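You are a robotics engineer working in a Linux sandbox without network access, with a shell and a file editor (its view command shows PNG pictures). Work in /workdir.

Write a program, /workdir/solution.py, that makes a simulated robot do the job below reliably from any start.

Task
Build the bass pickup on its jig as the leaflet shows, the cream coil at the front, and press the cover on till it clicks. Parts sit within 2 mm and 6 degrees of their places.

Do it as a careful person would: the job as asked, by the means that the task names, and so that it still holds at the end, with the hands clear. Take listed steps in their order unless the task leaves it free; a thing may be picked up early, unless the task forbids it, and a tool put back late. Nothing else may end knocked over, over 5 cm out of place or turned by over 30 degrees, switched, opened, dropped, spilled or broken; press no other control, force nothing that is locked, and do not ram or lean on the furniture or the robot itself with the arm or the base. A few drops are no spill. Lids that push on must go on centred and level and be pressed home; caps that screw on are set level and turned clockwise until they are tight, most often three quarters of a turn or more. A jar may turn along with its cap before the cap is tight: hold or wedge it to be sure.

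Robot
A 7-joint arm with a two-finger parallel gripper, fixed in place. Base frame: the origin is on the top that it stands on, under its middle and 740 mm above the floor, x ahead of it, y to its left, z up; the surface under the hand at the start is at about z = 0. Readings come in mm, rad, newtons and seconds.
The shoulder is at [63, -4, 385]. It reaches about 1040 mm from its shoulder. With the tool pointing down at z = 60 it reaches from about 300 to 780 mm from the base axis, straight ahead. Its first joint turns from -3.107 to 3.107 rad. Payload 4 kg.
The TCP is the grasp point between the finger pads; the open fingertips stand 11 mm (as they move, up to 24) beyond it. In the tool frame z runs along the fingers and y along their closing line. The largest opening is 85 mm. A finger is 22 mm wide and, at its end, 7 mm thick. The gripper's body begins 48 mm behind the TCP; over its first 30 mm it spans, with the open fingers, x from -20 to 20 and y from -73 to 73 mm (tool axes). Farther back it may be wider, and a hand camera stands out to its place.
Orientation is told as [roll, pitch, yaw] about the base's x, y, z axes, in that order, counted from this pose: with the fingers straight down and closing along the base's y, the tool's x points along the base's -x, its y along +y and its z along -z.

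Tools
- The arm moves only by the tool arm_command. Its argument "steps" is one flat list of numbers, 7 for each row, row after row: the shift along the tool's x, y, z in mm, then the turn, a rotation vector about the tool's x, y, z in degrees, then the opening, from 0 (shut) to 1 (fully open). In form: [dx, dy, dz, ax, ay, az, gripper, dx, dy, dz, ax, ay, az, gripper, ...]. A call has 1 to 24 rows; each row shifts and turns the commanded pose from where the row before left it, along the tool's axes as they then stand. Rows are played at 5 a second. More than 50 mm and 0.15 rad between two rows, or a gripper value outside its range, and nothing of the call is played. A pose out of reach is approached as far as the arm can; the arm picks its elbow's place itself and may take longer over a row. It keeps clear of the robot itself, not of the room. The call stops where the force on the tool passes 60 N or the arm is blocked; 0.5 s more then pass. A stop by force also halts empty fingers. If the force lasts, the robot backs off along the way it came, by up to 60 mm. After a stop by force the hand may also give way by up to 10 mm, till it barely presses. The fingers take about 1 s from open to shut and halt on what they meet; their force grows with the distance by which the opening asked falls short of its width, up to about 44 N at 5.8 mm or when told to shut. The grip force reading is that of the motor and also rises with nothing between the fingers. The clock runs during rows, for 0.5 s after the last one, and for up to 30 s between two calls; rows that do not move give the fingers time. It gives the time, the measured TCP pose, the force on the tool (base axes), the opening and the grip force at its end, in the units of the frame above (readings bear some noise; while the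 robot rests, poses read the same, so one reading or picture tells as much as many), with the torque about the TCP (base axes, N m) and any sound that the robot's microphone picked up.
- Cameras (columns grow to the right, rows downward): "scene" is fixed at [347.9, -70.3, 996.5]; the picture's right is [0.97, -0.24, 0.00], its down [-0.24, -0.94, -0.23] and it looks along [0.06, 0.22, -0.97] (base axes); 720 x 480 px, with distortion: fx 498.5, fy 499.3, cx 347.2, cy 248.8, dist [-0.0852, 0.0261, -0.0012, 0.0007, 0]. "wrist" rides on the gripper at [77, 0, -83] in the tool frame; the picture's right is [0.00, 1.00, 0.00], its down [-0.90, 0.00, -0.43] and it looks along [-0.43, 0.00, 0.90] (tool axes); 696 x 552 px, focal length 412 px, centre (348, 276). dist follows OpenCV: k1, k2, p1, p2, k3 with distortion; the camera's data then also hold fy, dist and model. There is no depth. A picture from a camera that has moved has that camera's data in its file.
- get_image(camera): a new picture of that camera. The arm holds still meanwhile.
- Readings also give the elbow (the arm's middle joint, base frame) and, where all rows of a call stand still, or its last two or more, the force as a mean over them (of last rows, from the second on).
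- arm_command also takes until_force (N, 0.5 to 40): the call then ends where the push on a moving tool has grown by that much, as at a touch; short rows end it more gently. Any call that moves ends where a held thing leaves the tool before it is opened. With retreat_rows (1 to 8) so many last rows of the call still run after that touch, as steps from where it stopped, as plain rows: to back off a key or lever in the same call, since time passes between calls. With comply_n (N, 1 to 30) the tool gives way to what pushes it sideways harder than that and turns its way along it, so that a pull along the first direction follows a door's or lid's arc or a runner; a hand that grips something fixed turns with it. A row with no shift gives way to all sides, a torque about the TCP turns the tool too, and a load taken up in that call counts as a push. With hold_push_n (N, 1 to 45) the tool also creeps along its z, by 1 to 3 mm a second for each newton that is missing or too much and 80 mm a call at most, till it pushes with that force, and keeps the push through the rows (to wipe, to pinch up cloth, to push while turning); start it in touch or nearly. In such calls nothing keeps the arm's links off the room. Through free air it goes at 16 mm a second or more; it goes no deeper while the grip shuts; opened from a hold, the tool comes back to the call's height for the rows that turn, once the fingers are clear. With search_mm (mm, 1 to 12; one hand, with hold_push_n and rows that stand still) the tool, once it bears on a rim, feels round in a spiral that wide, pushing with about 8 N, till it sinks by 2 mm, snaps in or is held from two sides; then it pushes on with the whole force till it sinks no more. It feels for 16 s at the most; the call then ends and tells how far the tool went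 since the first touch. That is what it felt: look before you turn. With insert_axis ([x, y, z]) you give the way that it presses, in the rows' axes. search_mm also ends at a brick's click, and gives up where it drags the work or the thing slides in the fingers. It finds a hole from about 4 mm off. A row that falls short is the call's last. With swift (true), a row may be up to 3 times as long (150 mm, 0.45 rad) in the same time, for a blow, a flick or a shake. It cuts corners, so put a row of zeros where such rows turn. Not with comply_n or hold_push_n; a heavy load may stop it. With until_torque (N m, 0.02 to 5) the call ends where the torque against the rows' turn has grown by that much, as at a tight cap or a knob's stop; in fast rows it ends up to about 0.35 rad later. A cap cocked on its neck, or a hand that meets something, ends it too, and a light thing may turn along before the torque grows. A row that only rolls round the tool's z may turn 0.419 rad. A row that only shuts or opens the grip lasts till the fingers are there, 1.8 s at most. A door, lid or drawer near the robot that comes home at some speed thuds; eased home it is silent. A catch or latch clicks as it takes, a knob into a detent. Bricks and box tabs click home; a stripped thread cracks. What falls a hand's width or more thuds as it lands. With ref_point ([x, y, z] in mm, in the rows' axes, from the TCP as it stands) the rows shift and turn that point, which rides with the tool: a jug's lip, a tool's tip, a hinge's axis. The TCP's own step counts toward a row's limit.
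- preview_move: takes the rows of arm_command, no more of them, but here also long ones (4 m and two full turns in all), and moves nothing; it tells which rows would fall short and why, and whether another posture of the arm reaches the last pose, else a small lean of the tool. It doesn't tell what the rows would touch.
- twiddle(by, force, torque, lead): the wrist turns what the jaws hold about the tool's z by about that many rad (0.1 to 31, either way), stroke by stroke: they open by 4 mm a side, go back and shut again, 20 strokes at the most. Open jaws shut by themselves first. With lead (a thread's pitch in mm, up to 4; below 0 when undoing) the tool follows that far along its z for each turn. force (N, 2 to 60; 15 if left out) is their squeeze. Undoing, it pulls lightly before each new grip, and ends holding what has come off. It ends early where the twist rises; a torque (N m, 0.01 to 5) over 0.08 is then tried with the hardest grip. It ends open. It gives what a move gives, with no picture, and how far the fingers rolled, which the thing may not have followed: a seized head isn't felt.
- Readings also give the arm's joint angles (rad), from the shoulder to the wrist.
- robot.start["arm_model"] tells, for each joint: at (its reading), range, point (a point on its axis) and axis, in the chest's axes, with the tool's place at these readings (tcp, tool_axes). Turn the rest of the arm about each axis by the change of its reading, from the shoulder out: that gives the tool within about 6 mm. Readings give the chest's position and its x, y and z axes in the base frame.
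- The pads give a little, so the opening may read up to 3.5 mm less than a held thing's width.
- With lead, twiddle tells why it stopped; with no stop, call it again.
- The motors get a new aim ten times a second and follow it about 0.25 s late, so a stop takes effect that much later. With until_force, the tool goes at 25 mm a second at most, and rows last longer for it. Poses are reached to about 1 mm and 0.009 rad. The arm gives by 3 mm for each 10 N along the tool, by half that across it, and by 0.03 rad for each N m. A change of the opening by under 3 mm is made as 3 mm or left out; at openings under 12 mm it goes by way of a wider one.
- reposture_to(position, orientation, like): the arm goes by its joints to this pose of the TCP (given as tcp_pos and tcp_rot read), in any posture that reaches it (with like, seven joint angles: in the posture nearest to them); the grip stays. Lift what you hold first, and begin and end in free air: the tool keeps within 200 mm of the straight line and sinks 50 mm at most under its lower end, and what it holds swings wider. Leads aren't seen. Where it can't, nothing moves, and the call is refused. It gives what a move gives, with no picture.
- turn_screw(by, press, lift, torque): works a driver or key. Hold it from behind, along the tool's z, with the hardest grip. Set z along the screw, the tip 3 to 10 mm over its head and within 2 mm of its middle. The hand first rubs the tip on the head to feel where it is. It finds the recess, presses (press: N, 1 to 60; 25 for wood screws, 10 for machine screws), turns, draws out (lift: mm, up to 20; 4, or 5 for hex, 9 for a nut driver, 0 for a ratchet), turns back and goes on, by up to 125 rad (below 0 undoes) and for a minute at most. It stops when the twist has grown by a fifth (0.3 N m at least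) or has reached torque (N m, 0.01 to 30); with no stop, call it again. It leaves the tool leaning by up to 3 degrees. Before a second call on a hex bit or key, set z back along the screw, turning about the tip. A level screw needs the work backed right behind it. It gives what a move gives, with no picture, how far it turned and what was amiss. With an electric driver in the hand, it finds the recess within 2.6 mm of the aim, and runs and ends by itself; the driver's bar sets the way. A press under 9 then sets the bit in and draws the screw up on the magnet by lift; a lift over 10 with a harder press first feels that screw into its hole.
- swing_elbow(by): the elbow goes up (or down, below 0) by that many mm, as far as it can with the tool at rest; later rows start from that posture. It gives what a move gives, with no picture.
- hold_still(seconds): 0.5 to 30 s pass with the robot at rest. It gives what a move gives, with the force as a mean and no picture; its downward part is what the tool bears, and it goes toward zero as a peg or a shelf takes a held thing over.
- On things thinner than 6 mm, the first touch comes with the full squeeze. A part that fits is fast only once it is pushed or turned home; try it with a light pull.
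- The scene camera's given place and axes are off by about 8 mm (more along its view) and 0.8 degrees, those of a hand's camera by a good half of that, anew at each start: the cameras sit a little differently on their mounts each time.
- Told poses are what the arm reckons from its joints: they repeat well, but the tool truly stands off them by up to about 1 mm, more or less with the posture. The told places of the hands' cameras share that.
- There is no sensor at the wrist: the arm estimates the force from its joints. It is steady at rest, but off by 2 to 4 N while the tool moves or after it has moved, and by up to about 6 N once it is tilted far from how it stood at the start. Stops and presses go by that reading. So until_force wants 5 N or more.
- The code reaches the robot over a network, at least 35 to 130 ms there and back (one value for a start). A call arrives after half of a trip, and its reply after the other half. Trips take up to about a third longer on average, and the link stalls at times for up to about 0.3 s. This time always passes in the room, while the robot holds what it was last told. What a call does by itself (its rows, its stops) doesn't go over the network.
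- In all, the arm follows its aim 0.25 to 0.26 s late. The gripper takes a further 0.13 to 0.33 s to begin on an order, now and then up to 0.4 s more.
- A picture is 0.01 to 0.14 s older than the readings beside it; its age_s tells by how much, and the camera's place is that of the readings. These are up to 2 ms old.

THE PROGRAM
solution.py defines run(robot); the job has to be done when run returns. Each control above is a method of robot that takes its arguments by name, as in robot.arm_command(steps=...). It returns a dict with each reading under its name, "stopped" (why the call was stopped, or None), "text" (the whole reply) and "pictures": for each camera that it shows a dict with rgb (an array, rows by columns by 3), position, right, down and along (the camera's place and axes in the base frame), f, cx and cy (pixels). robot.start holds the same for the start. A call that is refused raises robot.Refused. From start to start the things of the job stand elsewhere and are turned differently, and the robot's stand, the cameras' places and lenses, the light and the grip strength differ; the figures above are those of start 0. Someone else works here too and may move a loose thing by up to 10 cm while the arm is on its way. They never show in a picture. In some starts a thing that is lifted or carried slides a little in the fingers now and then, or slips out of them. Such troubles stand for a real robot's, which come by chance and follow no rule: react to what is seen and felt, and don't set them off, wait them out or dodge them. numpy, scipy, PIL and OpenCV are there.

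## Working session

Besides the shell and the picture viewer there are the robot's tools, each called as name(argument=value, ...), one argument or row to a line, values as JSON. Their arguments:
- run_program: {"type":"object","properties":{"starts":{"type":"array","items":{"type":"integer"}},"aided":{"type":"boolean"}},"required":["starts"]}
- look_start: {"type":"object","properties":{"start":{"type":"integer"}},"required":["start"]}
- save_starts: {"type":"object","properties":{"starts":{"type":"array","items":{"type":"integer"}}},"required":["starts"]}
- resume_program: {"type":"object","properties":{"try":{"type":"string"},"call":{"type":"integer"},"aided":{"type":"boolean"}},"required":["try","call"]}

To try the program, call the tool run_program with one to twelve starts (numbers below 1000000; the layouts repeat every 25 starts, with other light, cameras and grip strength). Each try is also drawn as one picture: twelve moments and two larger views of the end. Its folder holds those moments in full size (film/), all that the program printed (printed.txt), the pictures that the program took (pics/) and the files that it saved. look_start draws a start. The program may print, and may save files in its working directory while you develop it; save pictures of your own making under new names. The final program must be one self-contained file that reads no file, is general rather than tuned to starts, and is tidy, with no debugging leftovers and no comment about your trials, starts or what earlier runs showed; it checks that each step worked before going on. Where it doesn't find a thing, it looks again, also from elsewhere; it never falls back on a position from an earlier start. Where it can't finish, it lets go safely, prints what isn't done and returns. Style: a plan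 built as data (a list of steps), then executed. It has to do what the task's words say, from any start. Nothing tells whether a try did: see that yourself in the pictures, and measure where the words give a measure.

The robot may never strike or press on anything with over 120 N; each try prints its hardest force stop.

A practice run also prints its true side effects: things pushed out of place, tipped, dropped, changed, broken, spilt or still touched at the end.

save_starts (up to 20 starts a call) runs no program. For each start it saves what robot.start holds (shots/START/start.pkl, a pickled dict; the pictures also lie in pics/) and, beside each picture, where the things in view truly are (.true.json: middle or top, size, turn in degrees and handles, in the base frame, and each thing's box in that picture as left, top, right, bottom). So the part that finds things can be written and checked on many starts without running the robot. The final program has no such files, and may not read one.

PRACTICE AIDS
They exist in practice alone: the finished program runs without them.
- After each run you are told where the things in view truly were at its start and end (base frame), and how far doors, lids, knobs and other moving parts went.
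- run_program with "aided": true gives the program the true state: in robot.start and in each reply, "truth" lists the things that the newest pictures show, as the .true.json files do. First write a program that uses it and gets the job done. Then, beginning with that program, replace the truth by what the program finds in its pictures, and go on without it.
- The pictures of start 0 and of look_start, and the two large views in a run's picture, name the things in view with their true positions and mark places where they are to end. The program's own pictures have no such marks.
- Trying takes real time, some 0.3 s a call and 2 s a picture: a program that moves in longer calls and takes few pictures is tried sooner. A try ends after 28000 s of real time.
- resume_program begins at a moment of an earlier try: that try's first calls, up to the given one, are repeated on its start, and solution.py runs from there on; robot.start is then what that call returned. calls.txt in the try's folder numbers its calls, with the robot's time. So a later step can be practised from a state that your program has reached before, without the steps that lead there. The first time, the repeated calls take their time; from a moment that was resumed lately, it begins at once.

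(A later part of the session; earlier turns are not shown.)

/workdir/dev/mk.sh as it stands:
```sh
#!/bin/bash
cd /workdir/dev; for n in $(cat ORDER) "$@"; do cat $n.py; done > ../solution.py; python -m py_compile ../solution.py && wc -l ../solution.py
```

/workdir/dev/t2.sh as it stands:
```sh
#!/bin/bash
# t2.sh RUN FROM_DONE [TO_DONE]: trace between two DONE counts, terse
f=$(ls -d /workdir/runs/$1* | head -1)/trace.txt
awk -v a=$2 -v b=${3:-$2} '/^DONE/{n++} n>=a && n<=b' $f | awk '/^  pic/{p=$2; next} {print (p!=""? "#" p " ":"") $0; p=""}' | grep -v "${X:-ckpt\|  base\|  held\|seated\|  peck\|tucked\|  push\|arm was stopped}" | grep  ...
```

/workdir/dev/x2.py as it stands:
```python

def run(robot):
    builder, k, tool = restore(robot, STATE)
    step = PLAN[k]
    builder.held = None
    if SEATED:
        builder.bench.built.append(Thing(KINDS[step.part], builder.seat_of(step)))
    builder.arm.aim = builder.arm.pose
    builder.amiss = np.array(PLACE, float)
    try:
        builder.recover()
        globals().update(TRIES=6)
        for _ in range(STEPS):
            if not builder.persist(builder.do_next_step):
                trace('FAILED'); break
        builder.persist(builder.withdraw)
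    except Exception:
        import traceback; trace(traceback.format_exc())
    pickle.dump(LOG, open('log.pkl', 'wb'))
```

```bash
cd /workdir; S='pole\|stock tray\|stock cover\|stock plate\|stock slot' dev/t2.sh 036_start162 0 1 | head -40; dev/t2.sh 031_start170 2 3 | grep -v "stock [ptcbs][orlp]" | head -50; sed -n 226,240p runs/031_start170/calls.txt
```

```text
 stock cream coil 1.0 (817.7 -289.5 0 | 0 0 132.1)
 stock spacer 1.0 (560.4 -64.6 8.4 | 0 0 125.0)
 stock spacer 1.0 (504.7 -103.8 8.3 | 0 0 125.0)
 stock black coil 0.7 (700.0 -248.1 0 | 0 0 -45.0)
 stock bar 0.6 (602.9 -237.7 12.0 | -1.6 -0.6 -42.8)
!! no way to grasp the bar
 stock cream coil 1.0 (817.7 -289.5 0 | 0 0 132.1)
 stock spacer 1.0 (560.4 -64.6 8.4 | 0 0 125.0)
 stock spacer 1.0 (504.7 -103.8 8.3 | 0 0 125.0)
 stock black coil 0.7 (700.1 -248.2 -0.6 | 0 0 -45.1)
 stock bar 0.6 (603.1 -237.5 11.5 | 0 0 -43.0)
drag bar (-32.4 10.4 33.6 | 0 0 90.0) [26.7 8.1 0. ]
 dragged [27.6 8.9 -0.36] [0.8 3.3 4.6]
!! no way to grasp the bar
 stock cream coil 1.0 (817.7 -289.5 0 | 0 0 132.1)
 stock spacer 1.0 (560.4 -64.6 8.4 | 0 0 125.0)
 stock spacer 1.0 (504.7 -103.8 8.3 | 0 0 125.0)
 stock black coil 0.6 (699.9 -247.9 -0.5 | 0 0 -45.0)
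 stock bar 0.6 (632.1 -223.7 -0.3 | 0 0 -39.7)
!! no way to grasp the bar
 stock cream coil 1.0 (817.7 -289.5 0 | 0 0 132.1)
 stock spacer 1.0 (560.4 -64.6 8.4 | 0 0 125.0)
 stock spacer 1.0 (504.7 -103.8 8.3 | 0 0 125.0)
 stock black coil 0.6 (699.9 -248.3 0.1 | 0 0 -45.1)
 stock bar 0.6 (631.9 -224.0 0.5 | 0 0 -39.7)
drag bar (0 -8.0 33.6 | 0 0 90.0) [ 4.7 27.6 0. ]
 dragged [ 4.4 27.3 -0.39] [-1. -0.5 3.3]
!! no way to grasp the bar
 stock cream coil 1.0 (817.7 -289.5 0 | 0 0 132.1)
 stock spacer 1.0 (560.4 -64.6 8.4 | 0 0 125.0)
 stock spacer 1.0 (504.7 -103.8 8.3 | 0 0 125.0)
 stock black coil 0.6 (700.0 -248.1 -0.3 | 0 0 -45.0)
 stock bar 0.5 (633.9 -211.7 0.1 | 0 0 -40.0)
#20 again bar [((0.4), '(633.4 -211.6 0.1 | 0 0 139.8)', )]
take bar tool (644.6 -221.1 30.2 | 0 8.0 139.8) 10 14 T
 shut (0 0.6 0 | 0.1 0 0) 10.0 30.8
DONE ceramic bar into the middle channel 376.8 call 132
DONE ceramic bar into the middle channel 377.3 call 181
#71 again spacer [((0.9), '(264.0 -327.2 8.7 | 0 0 88.0)', ), ((0.8), '(264.0 -327.2 8.8 | 0 0 88.0)', )]
take spacer tool (263.7 -335.2 38.4 | 0 0 88.0) 4.9 12.5 T
 shut (0.1 0 -0.2 | 0.1 0.2 0.1) 4.9 35.6
INJ spacer 29
LOST spacer [ 263.7 -335.2 67.95] [ 263.6 -335.1 88.3]
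 stock flat spacer 0.8 (241.3 -326.5 0.4 | 0 0 87.9)
#76 again spacer [((0.8), '(332.1 -329.6 9.3 | 0 0 88.1)', ), ((0.8), '(332.1 -329.6 9.3 | 0 0 88.1)', )]
take spacer tool (332.1 -329.6 39.0 | 0 0 88.1) 4.9 12.5 T
 shut (0 -0.2 0.1 | -0.2 0.1 0) 4.9 35.0
INJ spacer 41
LOST spacer [ 332.1 -329.6 79.95] [ 332.1 -329.1 100.2]
 stock flat spacer 0.8 (241.1 -326.5 0.2 | 0 0 87.9)
#81 again spacer [((0.9), '(332.0 -329.8 9.0 | 0 0 88.0)', ), ((0.8), '(332.0 -329.8 9.1 | 0 0 88.1)', )]
take spacer tool (332.0 -329.8 38.7 | 0 0 88.0) 4.9 12.5 T
 shut (0.1 0 -0.5 | 0.1 0 -0.2) 4.9 35.3
DONE spacer into the front channel 472.4 call 230
!! no way to grasp the flat spacer
 stock flat spacer 0.8 (241.2 -326.2 0.2 | 0 0 87.8)
!! no way to grasp the flat spacer
 stock flat spacer 0.8 (241.3 -326.4 0.1 | 0 0 87.8)
!! no way to grasp the flat spacer
 stock flat spacer 0.8 (241.1 -326.3 0.1 | 0 0 87.8)
!! no way to grasp the flat spacer
 stock flat spacer 0.8 (241.1 -326.3 0.1 | 0 0 87.8)
!! no way to grasp the flat spacer
 stock flat spacer 0.8 (241.0 -326.3 0 | 0 0 87.8)
!! no way to grasp the flat spacer
 stock flat spacer 0.8 (241.2 -326.4 0.4 | 0 0 87.8)
!! no way to grasp the flat spacer
 stock flat spacer 0.8 (241.0 -326.2 0 | 0 0 87.7)
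!! no way to grasp the flat spacer
 stock flat spacer 0.8 (241.1 -326.4 0.3 | 0 0 87.8)
!! no way to grasp the flat spacer
 stock flat spacer 0.8 (241.1 -326.2 0 | 0 0 87.8)
!! no way to grasp the flat spacer
 stock flat spacer 0.8 (241.2 -326.4 0.4 | 0 0 87.8)
!! no way to grasp the flat spacer
 stock flat spacer 0.8 (241.1 -326.5 0.1 | 0 0 87.8)
!! no way to grasp the flat spacer
 stock flat spacer 0.8 (241.3 -326.4 -0.2 | 0 0 87.8)
!! no way to grasp the flat spacer
 stock flat spacer 0.8 (241.1 -326.4 0.1 | 0 0 87.8)
!! no way to grasp the flat spacer
 stock flat spacer 0.8 (241.1 -326.4 0.2 | 0 0 87.8)
226 460.6 s arm_command
227 464.9 s arm_command
228 468.9 s arm_command
229 472.4 s arm_command
230 472.5 s get_image
231 482.5 s arm_command
232 485.0 s arm_command
233 485.1 s get_image
234 486.9 s arm_command
235 486.9 s get_image
236 488.7 s arm_command
237 488.7 s get_image
238 490.5 s arm_command
239 490.5 s get_image
240 505.0 s arm_command
```

```bash
cd /workdir; cat > dev/x4.py <<'EOF'
STATE, SEATED, PLACE, STEPS = '/workdir/runs/031_start170/state_225.pkl', True, (241, -326, 0), 1
EOF
sed -i 's/TRIES=6/TRIES=10/' dev/x2.py; dev/mk.sh rs x2 x4
```

```text
1834 ../solution.py
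```

resume_program(
  try="031_start170",
  call=230,
  aided=true,
)

```text
start 170: the program ran to its end; ended at 645 s after 81 calls; force stops 0; side effects: none; picture: runs/037_start170/film.png
truly, at the start (base frame, mm): pickup base plate middle [87.0, -468.0, 10.0], turned -102.0 degrees; ceramic bar middle [352.0, -431.0, 5.0], turned 168.0 degrees; maple spacer middle [264.0, -327.0, 14.0], turned -92.0 degrees; cream coil middle [396.0, -708.0, 6.0], turned -114.0 degrees; maple spacer middle [332.0, -330.0, 14.0], turned -92.0 degrees; black coil middle [319.0, -579.0, 6.0], turned 92.0 degrees; pole piece middle [19.0, -283.0, 12.0], turned 166.0 degrees; pole piece middle [388.0, -314.0, 12.0], turned 78.0 degrees; pole piece middle [393.0, -514.0, 12.0], turned -158.0 degrees; pole piece middle [96.0, -338.0, 12.0], turned -121.0 degrees; pole piece middle [471.0, -318.0, 12.0], turned -42.0 degrees; pole piece middle [304.0, -623.0, 12.0], turned 65.0 degrees; pole piece middle [390.0, -555.0, 12.0], turned 57.0 degrees; pole piece middle [63.0, -657.0, 12.0], turned 177.0 degrees; pickup cover middle [305.0, -728.0, 12.0], turned -88.0 degrees; pole block middle [200.0, -344.0, 8.0], turned -90.0 degrees
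truly, at the end (base frame, mm): pickup base plate middle [231.0, -520.0, 36.0], turned -90.0 degrees; ceramic bar middle [231.0, -520.0, 34.0], turned 90.0 degrees; maple spacer middle [252.0, -520.0, 34.0], turned -90.0 degrees; cream coil middle [396.0, -708.0, 6.0], turned -114.0 degrees; maple spacer middle [210.0, -520.0, 34.0], turned -90.0 degrees; black coil middle [319.0, -579.0, 6.0], turned 92.0 degrees; pole piece middle [19.0, -283.0, 12.0], turned 166.0 degrees; pole piece middle [388.0, -314.0, 12.0], turned 78.0 degrees; pole piece middle [393.0, -514.0, 12.0], turned -158.0 degrees; pole piece middle [96.0, -338.0, 12.0], turned -121.0 degrees; pole piece middle [471.0, -318.0, 12.0], turned -42.0 degrees; pole piece middle [304.0, -623.0, 12.0], turned 65.0 degrees; pole piece middle [390.0, -555.0, 12.0], turned 57.0 degrees; pole piece middle [63.0, -657.0, 12.0], turned 177.0 degrees; pickup cover middle [305.0, -728.0, 12.0], turned -88.0 degrees; slotted block middle [298.0, -328.0, 6.0], turned -92.0 degrees
```

```bash
cd /workdir; S='pole piece\|stock tray\|stock cover\|stock plate\|stock black\|stock cream' dev/t2.sh 037_start170 0 1 | head -50
```

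```text
 stock slotted block 0.8 (297.9 -328.3 0.5 | 0 0 -91.9)
 stock pole block 0.9 (200.1 -343.8 0.5 | 0 0 -89.9)
 stock flat spacer 0.8 (241.1 -326.4 0.3 | 0 0 87.8)
!! no way to grasp the flat spacer
 stock slotted block 0.8 (298.0 -328.2 0.2 | 0 0 -91.9)
 stock pole block 0.9 (200.0 -343.6 0 | 0 0 -90.0)
 stock flat spacer 0.8 (241.2 -326.3 -0.1 | 0 0 87.7)
drag pole block (51.2 0 39.6 | 0 0 90.0) [-24.2 14. 0. ]
 dragged [-22.0 12.1 0.42] [ 3.4 -1.6 5.6]
!! no way to grasp the flat spacer
 stock slotted block 0.8 (297.7 -328.3 -0.1 | 0 0 -91.9)
 stock pole block 0.9 (177.3 -331.2 0 | 0 0 -90.9)
 stock flat spacer 0.9 (240.8 -326.3 -0.4 | 0 0 87.8)
#12 again flat spacer [((0.9), '(240.5 -326.7 -0.3 | 0 0 87.8)', ), ((0.9), '(240.5 -326.7 -0.4 | 0 0 87.8)', )]
take flat spacer tool (236.3 -326.5 12.5 | 0 -8.0 177.8) 80.8 85 F
 shut (-0.4 -1.1 2.1 | 0 0 -0.2) 80.8 37.1
aside (109.8 -439.9 0.3 | 0 0 -53.5)
 down [-0.2 -0.5 -0.51] [-0.8 1.3 -0.3]
#14 again flat spacer [((0.9), '(109.2 -440.6 0.2 | 0 0 -53.5)', F)]
!! the flat spacer is not where it was
 stock slotted block 0.8 (297.7 -328.3 -0.1 | 0 0 -91.9)
 stock pole block 0.9 (177.7 -331.5 0.5 | 0 0 -90.9)
 stock flat spacer 0.8 (109.2 -440.9 0.4 | 0 0 -53.6)
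#19 again flat spacer [((0.9), '(109.1 -440.8 0.3 | 0 0 126.3)', ), ((0.8), '(109.1 -440.8 0.4 | 0 0 -53.6)', )]
take flat spacer tool (102.6 -445.6 15.8 | 0 58.0 -143.6) 80.8 85 F
 shut (-0.3 -0.2 0.9 | -0.2 -0.1 0.1) 80.8 37.1
aside (89.8 -459.9 0.3 | 0 0 93.7)
 down [ 0 -0.4 0.6 ] [-1.4 3.1 1.2]
#21 again spacer [((0.8), '(86.6 -460.3 0.2 | 0 0 93.7)', )]
take spacer tool (86.6 -460.3 29.9 | 0 0 93.7) 4.9 17 T
 shut (0 -0.2 -0.2 | -0.1 -0.1 0) 4.9 34.7
DONE spacer into the back channel 644.1 call 304
```

```bash
cd /workdir; python dev/final.py; wc -l solution.py; sed -n 1,560p solution.py | sed -n '1,22p;95,560p'
```

```text
unused run 1735
unused numpy 18
unused lower 1567
unused tuck_in 1571
unused snap_on 1586
1744 lines; long: 0
1743 solution.py
"""Builds a bass pickup on its jig: base plate, ceramic bar, spacers, coils, pole pieces and cover.

PLAN lists the parts in the leaflet's order, each with its seat. The wrist camera is calibrated on the jig, and all
things are found by matching edge models to its pictures. For every step the part is found again from close by,
grasped, measured in the fingers together with its seat, put in by touch, and then checked in a picture or by its
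click. A step that goes wrong starts over after a new look round.

Lengths are in mm, forces in N and angles in rad, in the robot's base frame unless said otherwise.
"""
import contextlib
import copy
import functools
import itertools
import math
from collections import namedtuple

import cv2
import numpy as np
from scipy import fft, ndimage
from scipy.spatial.transform import Rotation

rad = math.radians


def block(hx, hy, top, foot=0.0, x=0.0, y=0.0):
    """A box as its low and high corner."""
    return (x - hx, y - hy, foot), (x + hx, y + hy, top)


def corners_of(boxes):
    return np.array([[(x, y, z) for x in box[:, 0] for y in box[:, 1] for z in box[:, 2]] for box in np.array(boxes)])


def skin_of(boxes, pitch):
    """Points on the faces of boxes, at most a pitch apart."""
    points = []
    for low, high in np.array(boxes, float):
        axes = [np.linspace(a, b, math.ceil(abs(b - a) / pitch) + 1) for a, b in zip(low, high)]
        grid = np.stack(np.meshgrid(*axes), -1)
        points.append(grid[((grid == low) | (grid == high)).any(-1)])
    return np.vstack(points)


def inside(boxes, points, margin=0.0):
    return ((points > boxes[:, :1] - margin) & (points < boxes[:, 1:] + margin)).all(2).any(0)


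def tip_reach(width):
    """How far the fingertips stand beyond the TCP at this opening."""
    return 24.0 - 57.2 + math.sqrt(57.2 ** 2 - (width / 2 - 6) ** 2)


def finger_boxes(width):
    half, tip = width / 2, tip_reach(width)
    return np.array([box for side in (1, -1) for box in (
        block(11, 3.5, tip, tip - 38, y=side * (half + 3.5)),
        block(7.5, 3.5, tip - 3, tip - 45, y=side * (half + 10.5)),
        block(20, 10, tip - 38, tip - 56, y=side * (half + 11)),
        block(20, 25, tip - 50, -75, y=side * (half + 26)))])


@functools.lru_cache(None)
def finger_skin(width, opening):
    """Points round the space that the ends of the fingers sweep as they shut from an opening to a width."""
    half, sweep, tip = width / 2, (opening - width) / 4, tip_reach(width)
    return skin_of([box for side in SIDES for box in (
        block(11, 3.5 + sweep, tip, tip - 38, y=side * (half + 3.5 + sweep)),
        block(7.5, 3, tip - 4, tip - 38, y=side * (opening / 2 + 10)))], 3.0)


@functools.lru_cache(None)
def hand_skin(opening):
    """Points round the hand behind its fingers: linkage, body, wrist and camera."""
    return skin_of([block(20, 38 + 0.41 * opening, -25, -78), block(32, 40, -52, -78), block(42, 45, -78, -HAND),
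                    block(20, 20, -66, -115, x=80), block(45, 48, -140, -185, x=40)], 16.0)


STAND_BOXES = np.array([block(101, 169, 104, 73, x=21, y=48), block(28, 28, 700, 104, x=-15, y=165),
                        block(48, 48, 400, 0, x=60)])


def azimuth(pos):
    return math.atan2(pos[1] - AXIS[1], pos[0] - AXIS[0])


def polar(pose):
    """A tool pose as azimuth, radius, height, lean (two numbers) and twist about the first joint."""
    bearing = azimuth(pose.pos)
    local = turn_z(-bearing) @ pose.rot @ DOWN
    lean = unit(np.cross(UP, local[:, 2])) * math.acos(min(1.0, local[2, 2]))
    twist = Pose(rot=turn(-lean) @ local).yaw % (2 * math.pi) - 2 * math.pi
    return np.array([bearing, np.linalg.norm(pose.pos[:2] - AXIS), pose.pos[2], lean[0], lean[1], twist])


def winding(tool):
    """How far the last joint stands from the middle of its range at this tool pose."""
    return abs(polar(tool)[5] + math.pi)


def from_polar(bearing, radius, z, lean_x, lean_y, twist):
    return Pose((AXIS[0] + radius * math.cos(bearing), AXIS[1] + radius * math.sin(bearing), z),
                turn_z(bearing) @ turn([lean_x, lean_y, 0]) @ turn_z(twist) @ DOWN)


def posture(pose):
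    """The joint angles, elbow up, for a tool pose; None out of reach, at a joint's end or near a wrist flip."""
    wrist = pose((0, 0, -HAND))
    out, up = np.linalg.norm(wrist[:2] - AXIS), wrist[2] - SHOULDER_HEIGHT
    span = math.hypot(out, up)
    if not WRIST_SPAN[0] < span < WRIST_SPAN[1] or out < 150:
        return None
    elbow = math.acos((span ** 2 - UPPER_ARM ** 2 - FOREARM ** 2) / (2 * UPPER_ARM * FOREARM))
    shoulder = math.atan2(out, up) - math.acos((UPPER_ARM ** 2 + span ** 2 - FOREARM ** 2) / (2 * UPPER_ARM * span))
    hand = turn([0, -shoulder - elbow, 0]) @ turn_z(-azimuth(wrist)) @ pose.rot
    if hand[0, 2] < WRIST_BENT or hand[2, 2] < math.cos(1.95):
        return None
    swivel = math.atan2(hand[1, 2], hand[0, 2])
    hand = turn_z(-swivel) @ hand
    roll = wrap(math.pi - math.atan2(hand[1, 0], hand[1, 1]))
    return np.array([azimuth(wrist), shoulder, 0.0, elbow, -swivel, math.acos(hand[2, 2]), roll])


# ---------------------------------------------------------------- outlines

def stroke(a, b, facing=UP, pitch=2.5, least=1):
    """Edge samples along a straight line; each row is point, tangent and the side it is seen from."""
    a, b = np.array(a, float), np.array(b, float)
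    n = max(least, int(np.linalg.norm(b - a) / pitch) - 1)
    s = (np.arange(n)[:, None] + 1) / (n + 1)
    return np.hstack([a + (b - a) * s, np.tile(np.r_[unit(b - a), facing], (n, 1))])


def ring(x, y, z, radius, start=0.0, sweep=2 * math.pi, side=0, pitch=2.0):
    """Edge samples along a level arc, seen from above (side 0), from outside (side 1) or from in between."""
    n = max(10, int(abs(sweep) * radius / pitch))
    t = start + sweep * (np.arange(n) + 0.5) / n
    out = np.stack([np.cos(t), np.sin(t), 0 * t], 1)
    return np.hstack([[x, y, z] + radius * out, np.cross(UP, out), unit(side * out + (1 - side) * UP)])


def rectangle(hx, hy, z, side=0, x=0.0, y=0.0, pitch=2.5, least=1):
    corners = [(x + hx, y - hy, z), (x + hx, y + hy, z), (x - hx, y + hy, z), (x - hx, y - hy, z)]
    outward = [(1, 0, 0), (0, 1, 0), (-1, 0, 0), (0, -1, 0)]
    return np.vstack([stroke(a, b, np.multiply(out, side) if side else UP, pitch, least)
                      for a, b, out in zip(corners, corners[1:] + corners[:1], outward)])


def oval(half, radius, z, side=0):
    return np.vstack([edge for s in (1, -1) for edge in (
        ring(s * half, 0, z, radius, -s * math.pi / 2, math.pi, side),
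        stroke((-half, s * radius, z), (half, s * radius, z), (0, s * side, 0) if side else UP))])


def moved(edges, pose):
    return np.hstack([pose(edges[:, :3]), edges[:, 3:6] @ pose.rot.T, edges[:, 6:] @ pose.rot.T])


def rod(x, y, radius, foot, top):
    return np.array([x, y, foot]), np.array([x, y, top]), radius


class Shape:
    """Edges to look for, solid boxes, rods (two ends and a radius), and the outline from above."""

    def __init__(self, edges, boxes=(), rods=(), outline=None):
        self.edges = np.vstack(edges)
        self.boxes = np.array(boxes, float).reshape(-1, 2, 3)
        self.rods = rods
        self.reach = np.abs(self.boxes).max(initial=0.0)
        self.outline = self.edges[self.edges[:, 8] > 0.5] if outline is None else outline

    def seen_from(self, eye):
        """Points and tangents of the edges that face an eye given in the shape's own frame."""
        rows = [self.edges]
        for start, end, radius in self.rods:
            aside = np.cross(unit(end - start), eye - start)
            toward = unit(np.cross(aside, end - start))
            share = min(1.0, radius / np.linalg.norm(aside))
            for side in SIDES:
                out = radius * (share * toward + side * math.sqrt(1 - share ** 2) * unit(aside))
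                rows.append(stroke(start + out, end + out, toward, 1.5))
        rows = np.vstack(rows)
        faces = np.sum(unit(eye - rows[:, :3]) * rows[:, 6:], 1) > 0.15
        return rows[faces, :3], rows[faces, 3:6]


def hidden_by(boxes, points, eye):
    """Which points lie behind one of the boxes, all given in one frame."""
    ray = eye - points
    ray = np.where(np.abs(ray) < 1e-6, 1e-6, ray)
    t = (boxes[:, :, None, :] - points) / ray
    near, far = t.min(1).max(2), t.max(1).min(2)
    return ((near < far) & (far > 0.004) & (near < 1)).any(0)


def sample(image, uv):
    return cv2.remap(image, np.asarray(uv, np.float32), None, cv2.INTER_LINEAR)


def tint_of(rgb):
    """Colour as the logarithms of red over green, green over blue, and brightness."""
    logs = np.log(rgb + 6)
    return np.stack([logs[..., 0] - logs[..., 1], logs[..., 1] - logs[..., 2], logs.mean(-1)], -1)


def camera_of(picture):
    return Pose(picture["position"], Rotation.from_matrix(
        np.array([picture["right"], picture["down"], picture["along"]]).T).as_matrix())


class View:
    """A picture with its camera; one from the wrist is placed by the tool's pose and the camera's mount on it."""

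    def __init__(self, picture, tool=None, mount=None, width=None):
        self.tool = tool
        self.camera = camera_of(picture) if tool is None else tool @ mount
        self.focal = np.array([picture["f"], picture.get("fy", picture["f"])])
        self.centre = np.array([picture["cx"], picture["cy"]]) - 0.5
        self.dist = picture.get("dist")
        self.rgb = picture["rgb"]
        self.image = cv2.GaussianBlur(self.rgb.astype(np.float32), (0, 0), 0.8)
        self.noise = max(0.25, float(np.median(np.linalg.norm(self.image[::3, 2:] - self.image[::3, :-2], axis=2))) / 2)
        self.clear = np.zeros(self.rgb.shape[:2], np.uint8)
        self.clear[4:-4, 4:-4] = 1
        if tool is not None:
            stand = np.minimum(STAND_BOXES, (np.inf, np.inf, 230.0))
            own = np.zeros_like(self.clear)
            for corners in self.project(np.vstack([tool(corners_of(finger_boxes(width))), corners_of(stand)])):
                cv2.fillConvexPoly(own, cv2.convexHull(np.round(corners).astype(np.int32)), 1)
            self.clear[cv2.dilate(own, np.ones((7, 7), np.uint8)) > 0] = 0

    def unmasked(self):
        view = copy.copy(self)
        view.clear = np.pad(np.ones_like(self.clear[4:-4, 4:-4]), 4)
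        return view

    def project(self, points):
        local = (points - self.camera.pos) @ self.camera.rot
        xy = local[..., :2] / np.maximum(local[..., 2:], 5.0)
        if self.dist is not None:
            k1, k2, p1, p2, k3 = self.dist
            x, y = np.clip(xy[..., 0], -1.3, 1.3), np.clip(xy[..., 1], -1.3, 1.3)
            r2 = x * x + y * y
            gain = 1 + r2 * (k1 + r2 * (k2 + r2 * k3))
            xy = np.stack([x * gain + 2 * p1 * x * y + p2 * (r2 + 2 * x * x),
                           y * gain + p1 * (r2 + 2 * y * y) + 2 * p2 * x * y], -1)
        return xy * self.focal + self.centre

    def tints_at(self, points):
        return tint_of(sample(self.image, self.project(points)))

    def shows(self, points):
        u, v = np.round(self.project(points)).astype(int).T
        rows, columns = self.clear.shape
        return self.clear[np.clip(v, 0, rows - 1), np.clip(u, 0, columns - 1)] > 0

    def edges_near(self, points, tangents, reach):
        """For each point: the image normal, how far along it the best edge lies, and that edge's clarity (0 to 1)."""
        uv = self.project(points)
        along = unit(self.project(points + 0.2 * tangents) - uv)
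        normal = along[:, ::-1] * (1, -1)
        offsets = np.arange(-math.ceil(reach) - 1.5, math.ceil(reach) + 1.6, 0.5)
        profile = sum(sample(self.image, (uv + s * along)[:, None] + offsets[:, None] * normal[:, None])
                      for s in (-1.8, 0.0, 1.8)) / 3
        slope = np.linalg.norm(profile[:, 3:] - profile[:, :-3], axis=2) / 1.5 / self.noise
        offsets = (offsets[3:] + offsets[:-3]) / 2
        before, here, after = slope[:, :-2], slope[:, 1:-1], slope[:, 2:]
        clarity = np.where((here >= before) & (here > after), here ** 2 / (here ** 2 + 9), 0)
        best = np.argmax(clarity * here ** 0.3 * np.exp(-0.5 * (offsets[1:-1] / reach) ** 2), 1)
        k = np.arange(len(uv))
        bend = np.minimum(before[k, best] - 2 * here[k, best] + after[k, best], -1e-6)
        shift = offsets[1:-1][best] + np.clip(0.25 * (before[k, best] - after[k, best]) / bend, -0.3, 0.3)
        return normal, shift, clarity[k, best]


# ---------------------------------------------------------------- the things, in mm, each about the middle of its foot

HOLES = (-28.5, -9.5, 9.5, 28.5)
ROW = 11.65
JIG_TOP = 25.6


def slab(hx, hy, top, *more_edges):
    edges = [rectangle(hx, hy, top, least=8), rectangle(hx, hy, 0.0, 1, least=8), *more_edges]
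    return Shape(edges, [block(hx, hy, top)])


JIG = Shape([rectangle(79.8, 47.8, 11.4), rectangle(62.7, 18.7, JIG_TOP), rectangle(62.7, 18.7, 11.4, 1)]
            + [ring(56 * s, 0, 35.0, 1.17) for s in SIDES],
            [block(79.8, 47.8, 11.4), block(62.7, 18.7, JIG_TOP)] + [block(1.8, 1.8, 34.5, x=56 * s) for s in SIDES],
            [rod(56 * s, 0, 2.52, JIG_TOP, 32.5) for s in SIDES])

PLATE = Shape([rectangle(47.5, 27.3, 2.7), rectangle(47.5, 27.3, 0.0, 1), rectangle(44.0, 25.0, 5.9),
               rectangle(41.08, 5.38, 5.9), rectangle(41.08, 5.38, 2.95, -1)]
              + [rectangle(41.08, 3.0, 5.9, y=20.9 * s) for s in SIDES]
              + [ring(56 * s, 0, 2.95, 2.72) for s in SIDES]
              + [stroke((63 * s, -8, 2.95), (63 * s, 8, 2.95), pitch=1.5) for s in SIDES]
              + [stroke((48 * s, 8.04 * t, 2.95), (63 * s, 8.04 * t, 2.95), pitch=1.5) for s, t in QUARTERS]
              + [ring(x, ROW * s, 5.9, 4.97) for x in HOLES for s in SIDES],
              [block(47.5, 27.3, 2.7), block(63, 8, 2.7), block(43.8, 24.8, 2.9)]
              + [block(43.8, 6.2, 5.7, y=ROW * s) for s in SIDES]
              + [block(1.3, 1.3, 19, x=39.5 * s, y=ROW * t) for s, t in QUARTERS],
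              [rod(39.5 * s, ROW * t, 1.29, 6.0, 16.0) for s, t in QUARTERS])

COIL = Shape([oval(32.55, 11.3, 11.0)] + [ring(x, 0, 11.0, 4.8) for x in HOLES]
             + [ring(39.5 * s, 0, 11.0, 1.53) for s in SIDES],
             [block(35, 11.2, 10.9), block(40, 8.3, 10.9), block(43.2, 3.7, 10.9)])

COIL_ON_EDGE = Shape([moved(oval(32.55, radius, y, 0.5), Pose((0, 0, 11.3), turn([s * math.pi / 2, 0, 0])))
                      for s in SIDES for radius, y in ((11.3, 5.5), (10.8, 4.2))]
                     + [stroke((43.0 * s, -4, 13.5), (43.0 * s, 4, 13.5), least=8) for s in SIDES],
                     [block(36, 4.1, 21.5), block(42.5, 5.3, 13, 9)], outline=rectangle(42, 4.4, 21.0))

COVER = Shape([rectangle(46.7, 27.3, 23.0), rectangle(42.5, 21.9, 23.0), rectangle(46.7, 27.3, 0.0, 1)],
              [block(46.6, 2.6, 22.9, y=24.6 * s) for s in SIDES] + [block(2.0, 27.2, 22.9, x=44.6 * s) for s in SIDES])

POLE = Shape([ring(0, 0, 23.0, 3.9, pitch=1.0), ring(0, 0, 22.15, 4.75, side=0.5),
              ring(0, 0, 0.85, 4.75, side=1, pitch=1.2)],
             [block(4.3, 1.8, 22.1), block(1.8, 4.3, 22.1), block(3.3, 3.3, 22.1), block(2.7, 2.7, 22.9)],
             [rod(0, 0, 4.75, 0.8, 22.2)])
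LAID_POLE = {s: Pose((-11.5 * s, 0, 4.75), turn([0, s * math.pi / 2, 0])) for s in SIDES}
LYING_POLE = Shape([moved(ring(0, 0, 22.15, 4.75, side=0.5, pitch=1.0), LAID_POLE[s]) for s in SIDES],
                   [block(10.5, 3.3, 8.05, 1.45), block(10.5, 1.5, 9.2)],
                   [(np.array([-10.7, 0, 4.75]), np.array([10.7, 0, 4.75]), 4.75)],
                   rectangle(11.5, 4.75, 4.75, pitch=1.5))

BAR = slab(40.5, 4.95, 10.0)
SPACER = slab(40.4, 2.42, 10.0)
FLAT_SPACER = slab(40.4, 4.95, 4.9)
LEANING_SPACER = Shape([moved(rectangle(40.4, half, rise, least=8), Pose((0, 0, 2.3), turn([rad(roll), 0, 0])))
                        for half, rise, roll in ((4.95, 2.45, -28), (2.45, 4.95, 62), (2.45, 4.95, -118))],
                       [block(40.3, 3.5, 3.0), block(40.3, 1.5, 5.0, y=-2)], outline=rectangle(40.4, 5.5, 2.0))
SLOTTED_BLOCK = slab(52, 46, 12.0, rectangle(41, 5.5, 12.0))
POLE_BLOCK = slab(64, 34, 16.0)
PLATE_BLOCK = slab(50, 18, 16.0)
TRAY = slab(62.5, 52.5, 22.0)
SLOTS = {SLOTTED_BLOCK: (-34, 0, 34), PLATE: (-20.9, 0, 20.9)}
LEAFLET_FOOT = Shape([stroke((-190, 0, 1), (190, 0, 1))])


# ---------------------------------------------------------------- searching pictures

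LEVEL = 3.0


class Chart:
    """A level grid of cells about a frame, on which a set of pictures is laid out."""

    def __init__(self, views, frame, half_x, half_y, cell):
        self.frame, self.cell = frame, cell
        x, y = np.meshgrid(np.arange(-half_x, half_x, cell), np.arange(-half_y, half_y, cell))
        self.ground = frame(np.dstack([x, y, 0 * x]))
        self.size = x.shape
        self.padded = [cv2.getOptimalDFTSize(n + int(90 / cell)) for n in self.size]
        self.views = views
        self.spectra = {}

    def blend(self, z, layer_of):
        """The mean of a layer made from each picture as it would lie at height z; steep views count most."""
        total, weights = 0.0, np.full(self.size, 1e-3, np.float32)
        points = (self.ground + (0, 0, z)).astype(np.float32)
        for view in self.views:
            uv = view.project(points).astype(np.float32)
            seen = cv2.erode(cv2.remap(view.clear, uv, None, cv2.INTER_NEAREST), None) > 0
            if seen.any():
                weight = seen * np.clip(unit(view.camera.pos - points)[..., 2] - 0.35, 0, 1) ** 2
                total = total + weight * layer_of(sample(view.image, uv), seen)
                weights += weight
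        return total / weights

    @staticmethod
    def edge_layer(image, seen):
        """Edges as complex numbers of twice their direction, near 1 in size where they are clear."""
        gx, gy = cv2.Sobel(image, -1, 1, 0), cv2.Sobel(image, -1, 0, 1)
        xx, yy, xy = (np.einsum("ijk,ijk->ij", a, b) for a, b in ((gx, gx), (gy, gy), (gx, gy)))
        return (yy - xx - 2j * xy) / (xx + yy + 12 * np.median((xx + yy)[seen]) + 1)

    def spectrum(self, level):
        if level not in self.spectra:
            field = np.zeros(self.size) + self.blend(level * LEVEL, self.edge_layer)
            self.spectra[level] = fft.fft2(field.astype(np.complex64), self.padded)
        return self.spectra[level]

    def search(self, shape, heights=(0.0,), yaws=45, keep=1, apart=10.0):
        """Scores and level poses, with the foot at one of the heights, at which the shape's top edges are best seen."""
        edges = shape.outline
        levels = np.round(edges[:, 2] / LEVEL).astype(int)
        best, best_yaw, best_z = np.zeros((3,) + self.size)
        for yaw in np.arange(yaws) * math.pi / yaws:
            place = (edges[:, 0] + 1j * edges[:, 1]) * np.exp(1j * yaw) / self.cell
            cells = np.round([place.imag, place.real]).astype(int)
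            doubled = ((edges[:, 3] + 1j * edges[:, 4]) * np.exp(1j * yaw)) ** 2 / len(edges)
            patterns = {}
            for level in set(levels):
                pattern = np.zeros(self.padded, np.complex64)
                np.add.at(pattern, tuple(cells[:, levels == level]), doubled[levels == level])
                patterns[level] = fft.fft2(pattern).conj()
            for z in heights:
                product = sum(self.spectrum(level + round(z / LEVEL)) * pattern for level, pattern in patterns.items())
                score = fft.ifft2(product).real[:self.size[0], :self.size[1]]
                better = score > best
                best[better], best_yaw[better], best_z[better] = score[better], yaw, z
        peaks = np.argwhere((best == ndimage.maximum_filter(best, int(2 * apart / self.cell) | 1)) & (best > 0.05))
        return [(best[cell], flat(*self.ground[cell][:2], best_z[cell], self.frame.yaw + best_yaw[cell]))
                for cell in sorted(map(tuple, peaks), key=lambda cell: -best[cell])[:keep]]


def in_sight(view, points, things):
    seen = view.shows(points)
    for thing in things:
        into = thing.pose.inv()
        if np.linalg.norm(into(points[0])) < thing.shape.reach + 160:
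            seen &= ~hidden_by(thing.shape.boxes, into(points), into(view.camera.pos))
    return seen


def match(view, shape, pose, others, reach):
    """Compares the edges of a shape with a picture.

    Gives, for each edge point in sight, how its place in the picture changes with the shape's pose (6 columns)
    and with the camera's (6 more), how far off it is in pixels, and how clear the edge is.
    """
    eye = pose.inv()(view.camera.pos)
    local, tangents = shape.seen_from(eye)
    points = pose(local)
    seen = ~hidden_by(shape.boxes, local, eye) & in_sight(view, points, others) if len(local) else np.zeros(0, bool)
    if not seen.any():
        return np.zeros((0, 12)), np.zeros(0), np.zeros(0)
    normal, miss, clarity = view.edges_near(points[seen], tangents[seen] @ pose.rot.T, reach)
    ahead = view.camera.inv()(points[seen])
    gain = np.c_[normal, -np.sum(normal * ahead[:, :2], 1) / ahead[:, 2]] * view.focal[0] / ahead[:, 2:]
    own = gain @ view.camera.rot.T @ pose.rot
    return np.c_[own, np.cross(local[seen], own), -gain, -np.cross(ahead, gain)], miss, clarity


def solve(matches, reach, slack, strayed):
    """The step that best explains the matches, with outliers played down, and how well they then agree (0 to 1)."""
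    slopes, miss, clarity = map(np.concatenate, zip(*matches))
    slopes, stiffness = slopes[:, :len(slack)], 1 / np.square(slack)
    step = np.zeros(len(slack))
    for scale in np.geomspace(reach, 0.3 * reach, 5):
        weight = clarity / (1 + ((miss - slopes @ step) / scale) ** 2) ** 2 / scale ** 2 / 4
        step = np.linalg.solve(slopes.T * weight @ slopes + np.diag(stiffness),
                               slopes.T @ (weight * miss) - stiffness * strayed)
    return step, np.sum(clarity * np.exp(-((miss - slopes @ step) / 0.9) ** 2)) / (len(miss) + 5)


def stepped(pose, step):
    return pose @ Pose(step[:3], turn(step[3:6]))


ON_TABLE = np.array([20, 20, 0.6, 0.002, 0.002, 0.3])
AS_BEFORE = np.array([20, 20, 0.15, 0.002, 0.002, 0.3])
LEVEL_REST = np.array([20, 20, 2.0, 0.002, 0.002, 0.3])
ROLLING = np.array([0, 0, 0, 0.15, 0, 0])
PROPPED = np.array([20, 20, 10, 0.06, 0.3, 0.3])
ANYHOW = np.array([20, 20, 10, 0.3, 0.3, 0.3])


def fit(shape, pose, views, slack=ON_TABLE, others=(), reaches=(7, 4, 2.5, 1.5)):
    """Moves a pose till the shape's edges lie on those in the pictures; slack limits each of its six freedoms."""
    strayed, score = np.zeros(6), 0.0
    for reach in reaches:
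        step, score = solve([match(view, shape, pose, others, reach) for view in views], reach, slack, strayed)
        pose, strayed = stepped(pose, step), strayed + step
    return pose, score


def best_fit(shape, guesses, *args, doubt=0.0):
    """The best of the fits from several guesses; doubt marks each down for every mm it lies off the first guess."""
    ends = corners_of(shape.boxes[:1])[0]

    def merit(result):
        return result[1] - doubt * np.linalg.norm(result[0](ends) - guesses[0](ends), axis=1).mean()
    return max((fit(shape, guess, *args) for guess in guesses), key=merit)


def along(pose):
    """Guesses along a shape's length, since one end edge is easily taken for another."""
    return [pose @ flat(shift, 0) for shift in (0, 2.5, -2.5, 5, -5, 8, -8)]


def calibrate(jig, mount, views, height_slack=1.0):
    """Finds the jig's pose together with the way the wrist camera sits on its mount."""
    slack = np.array([30, 30, height_slack, 0.002, 0.002, 0.2, 8, 8, 8, 0.012, 0.012, 0.012])
    strayed = np.zeros(12)
    for reach in (20, 14, 9, 6, 4, 2.5, 1.5, 1.5):
        step, score = solve([match(view, JIG, jig, (), reach) for view in views], reach, slack, strayed)
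```

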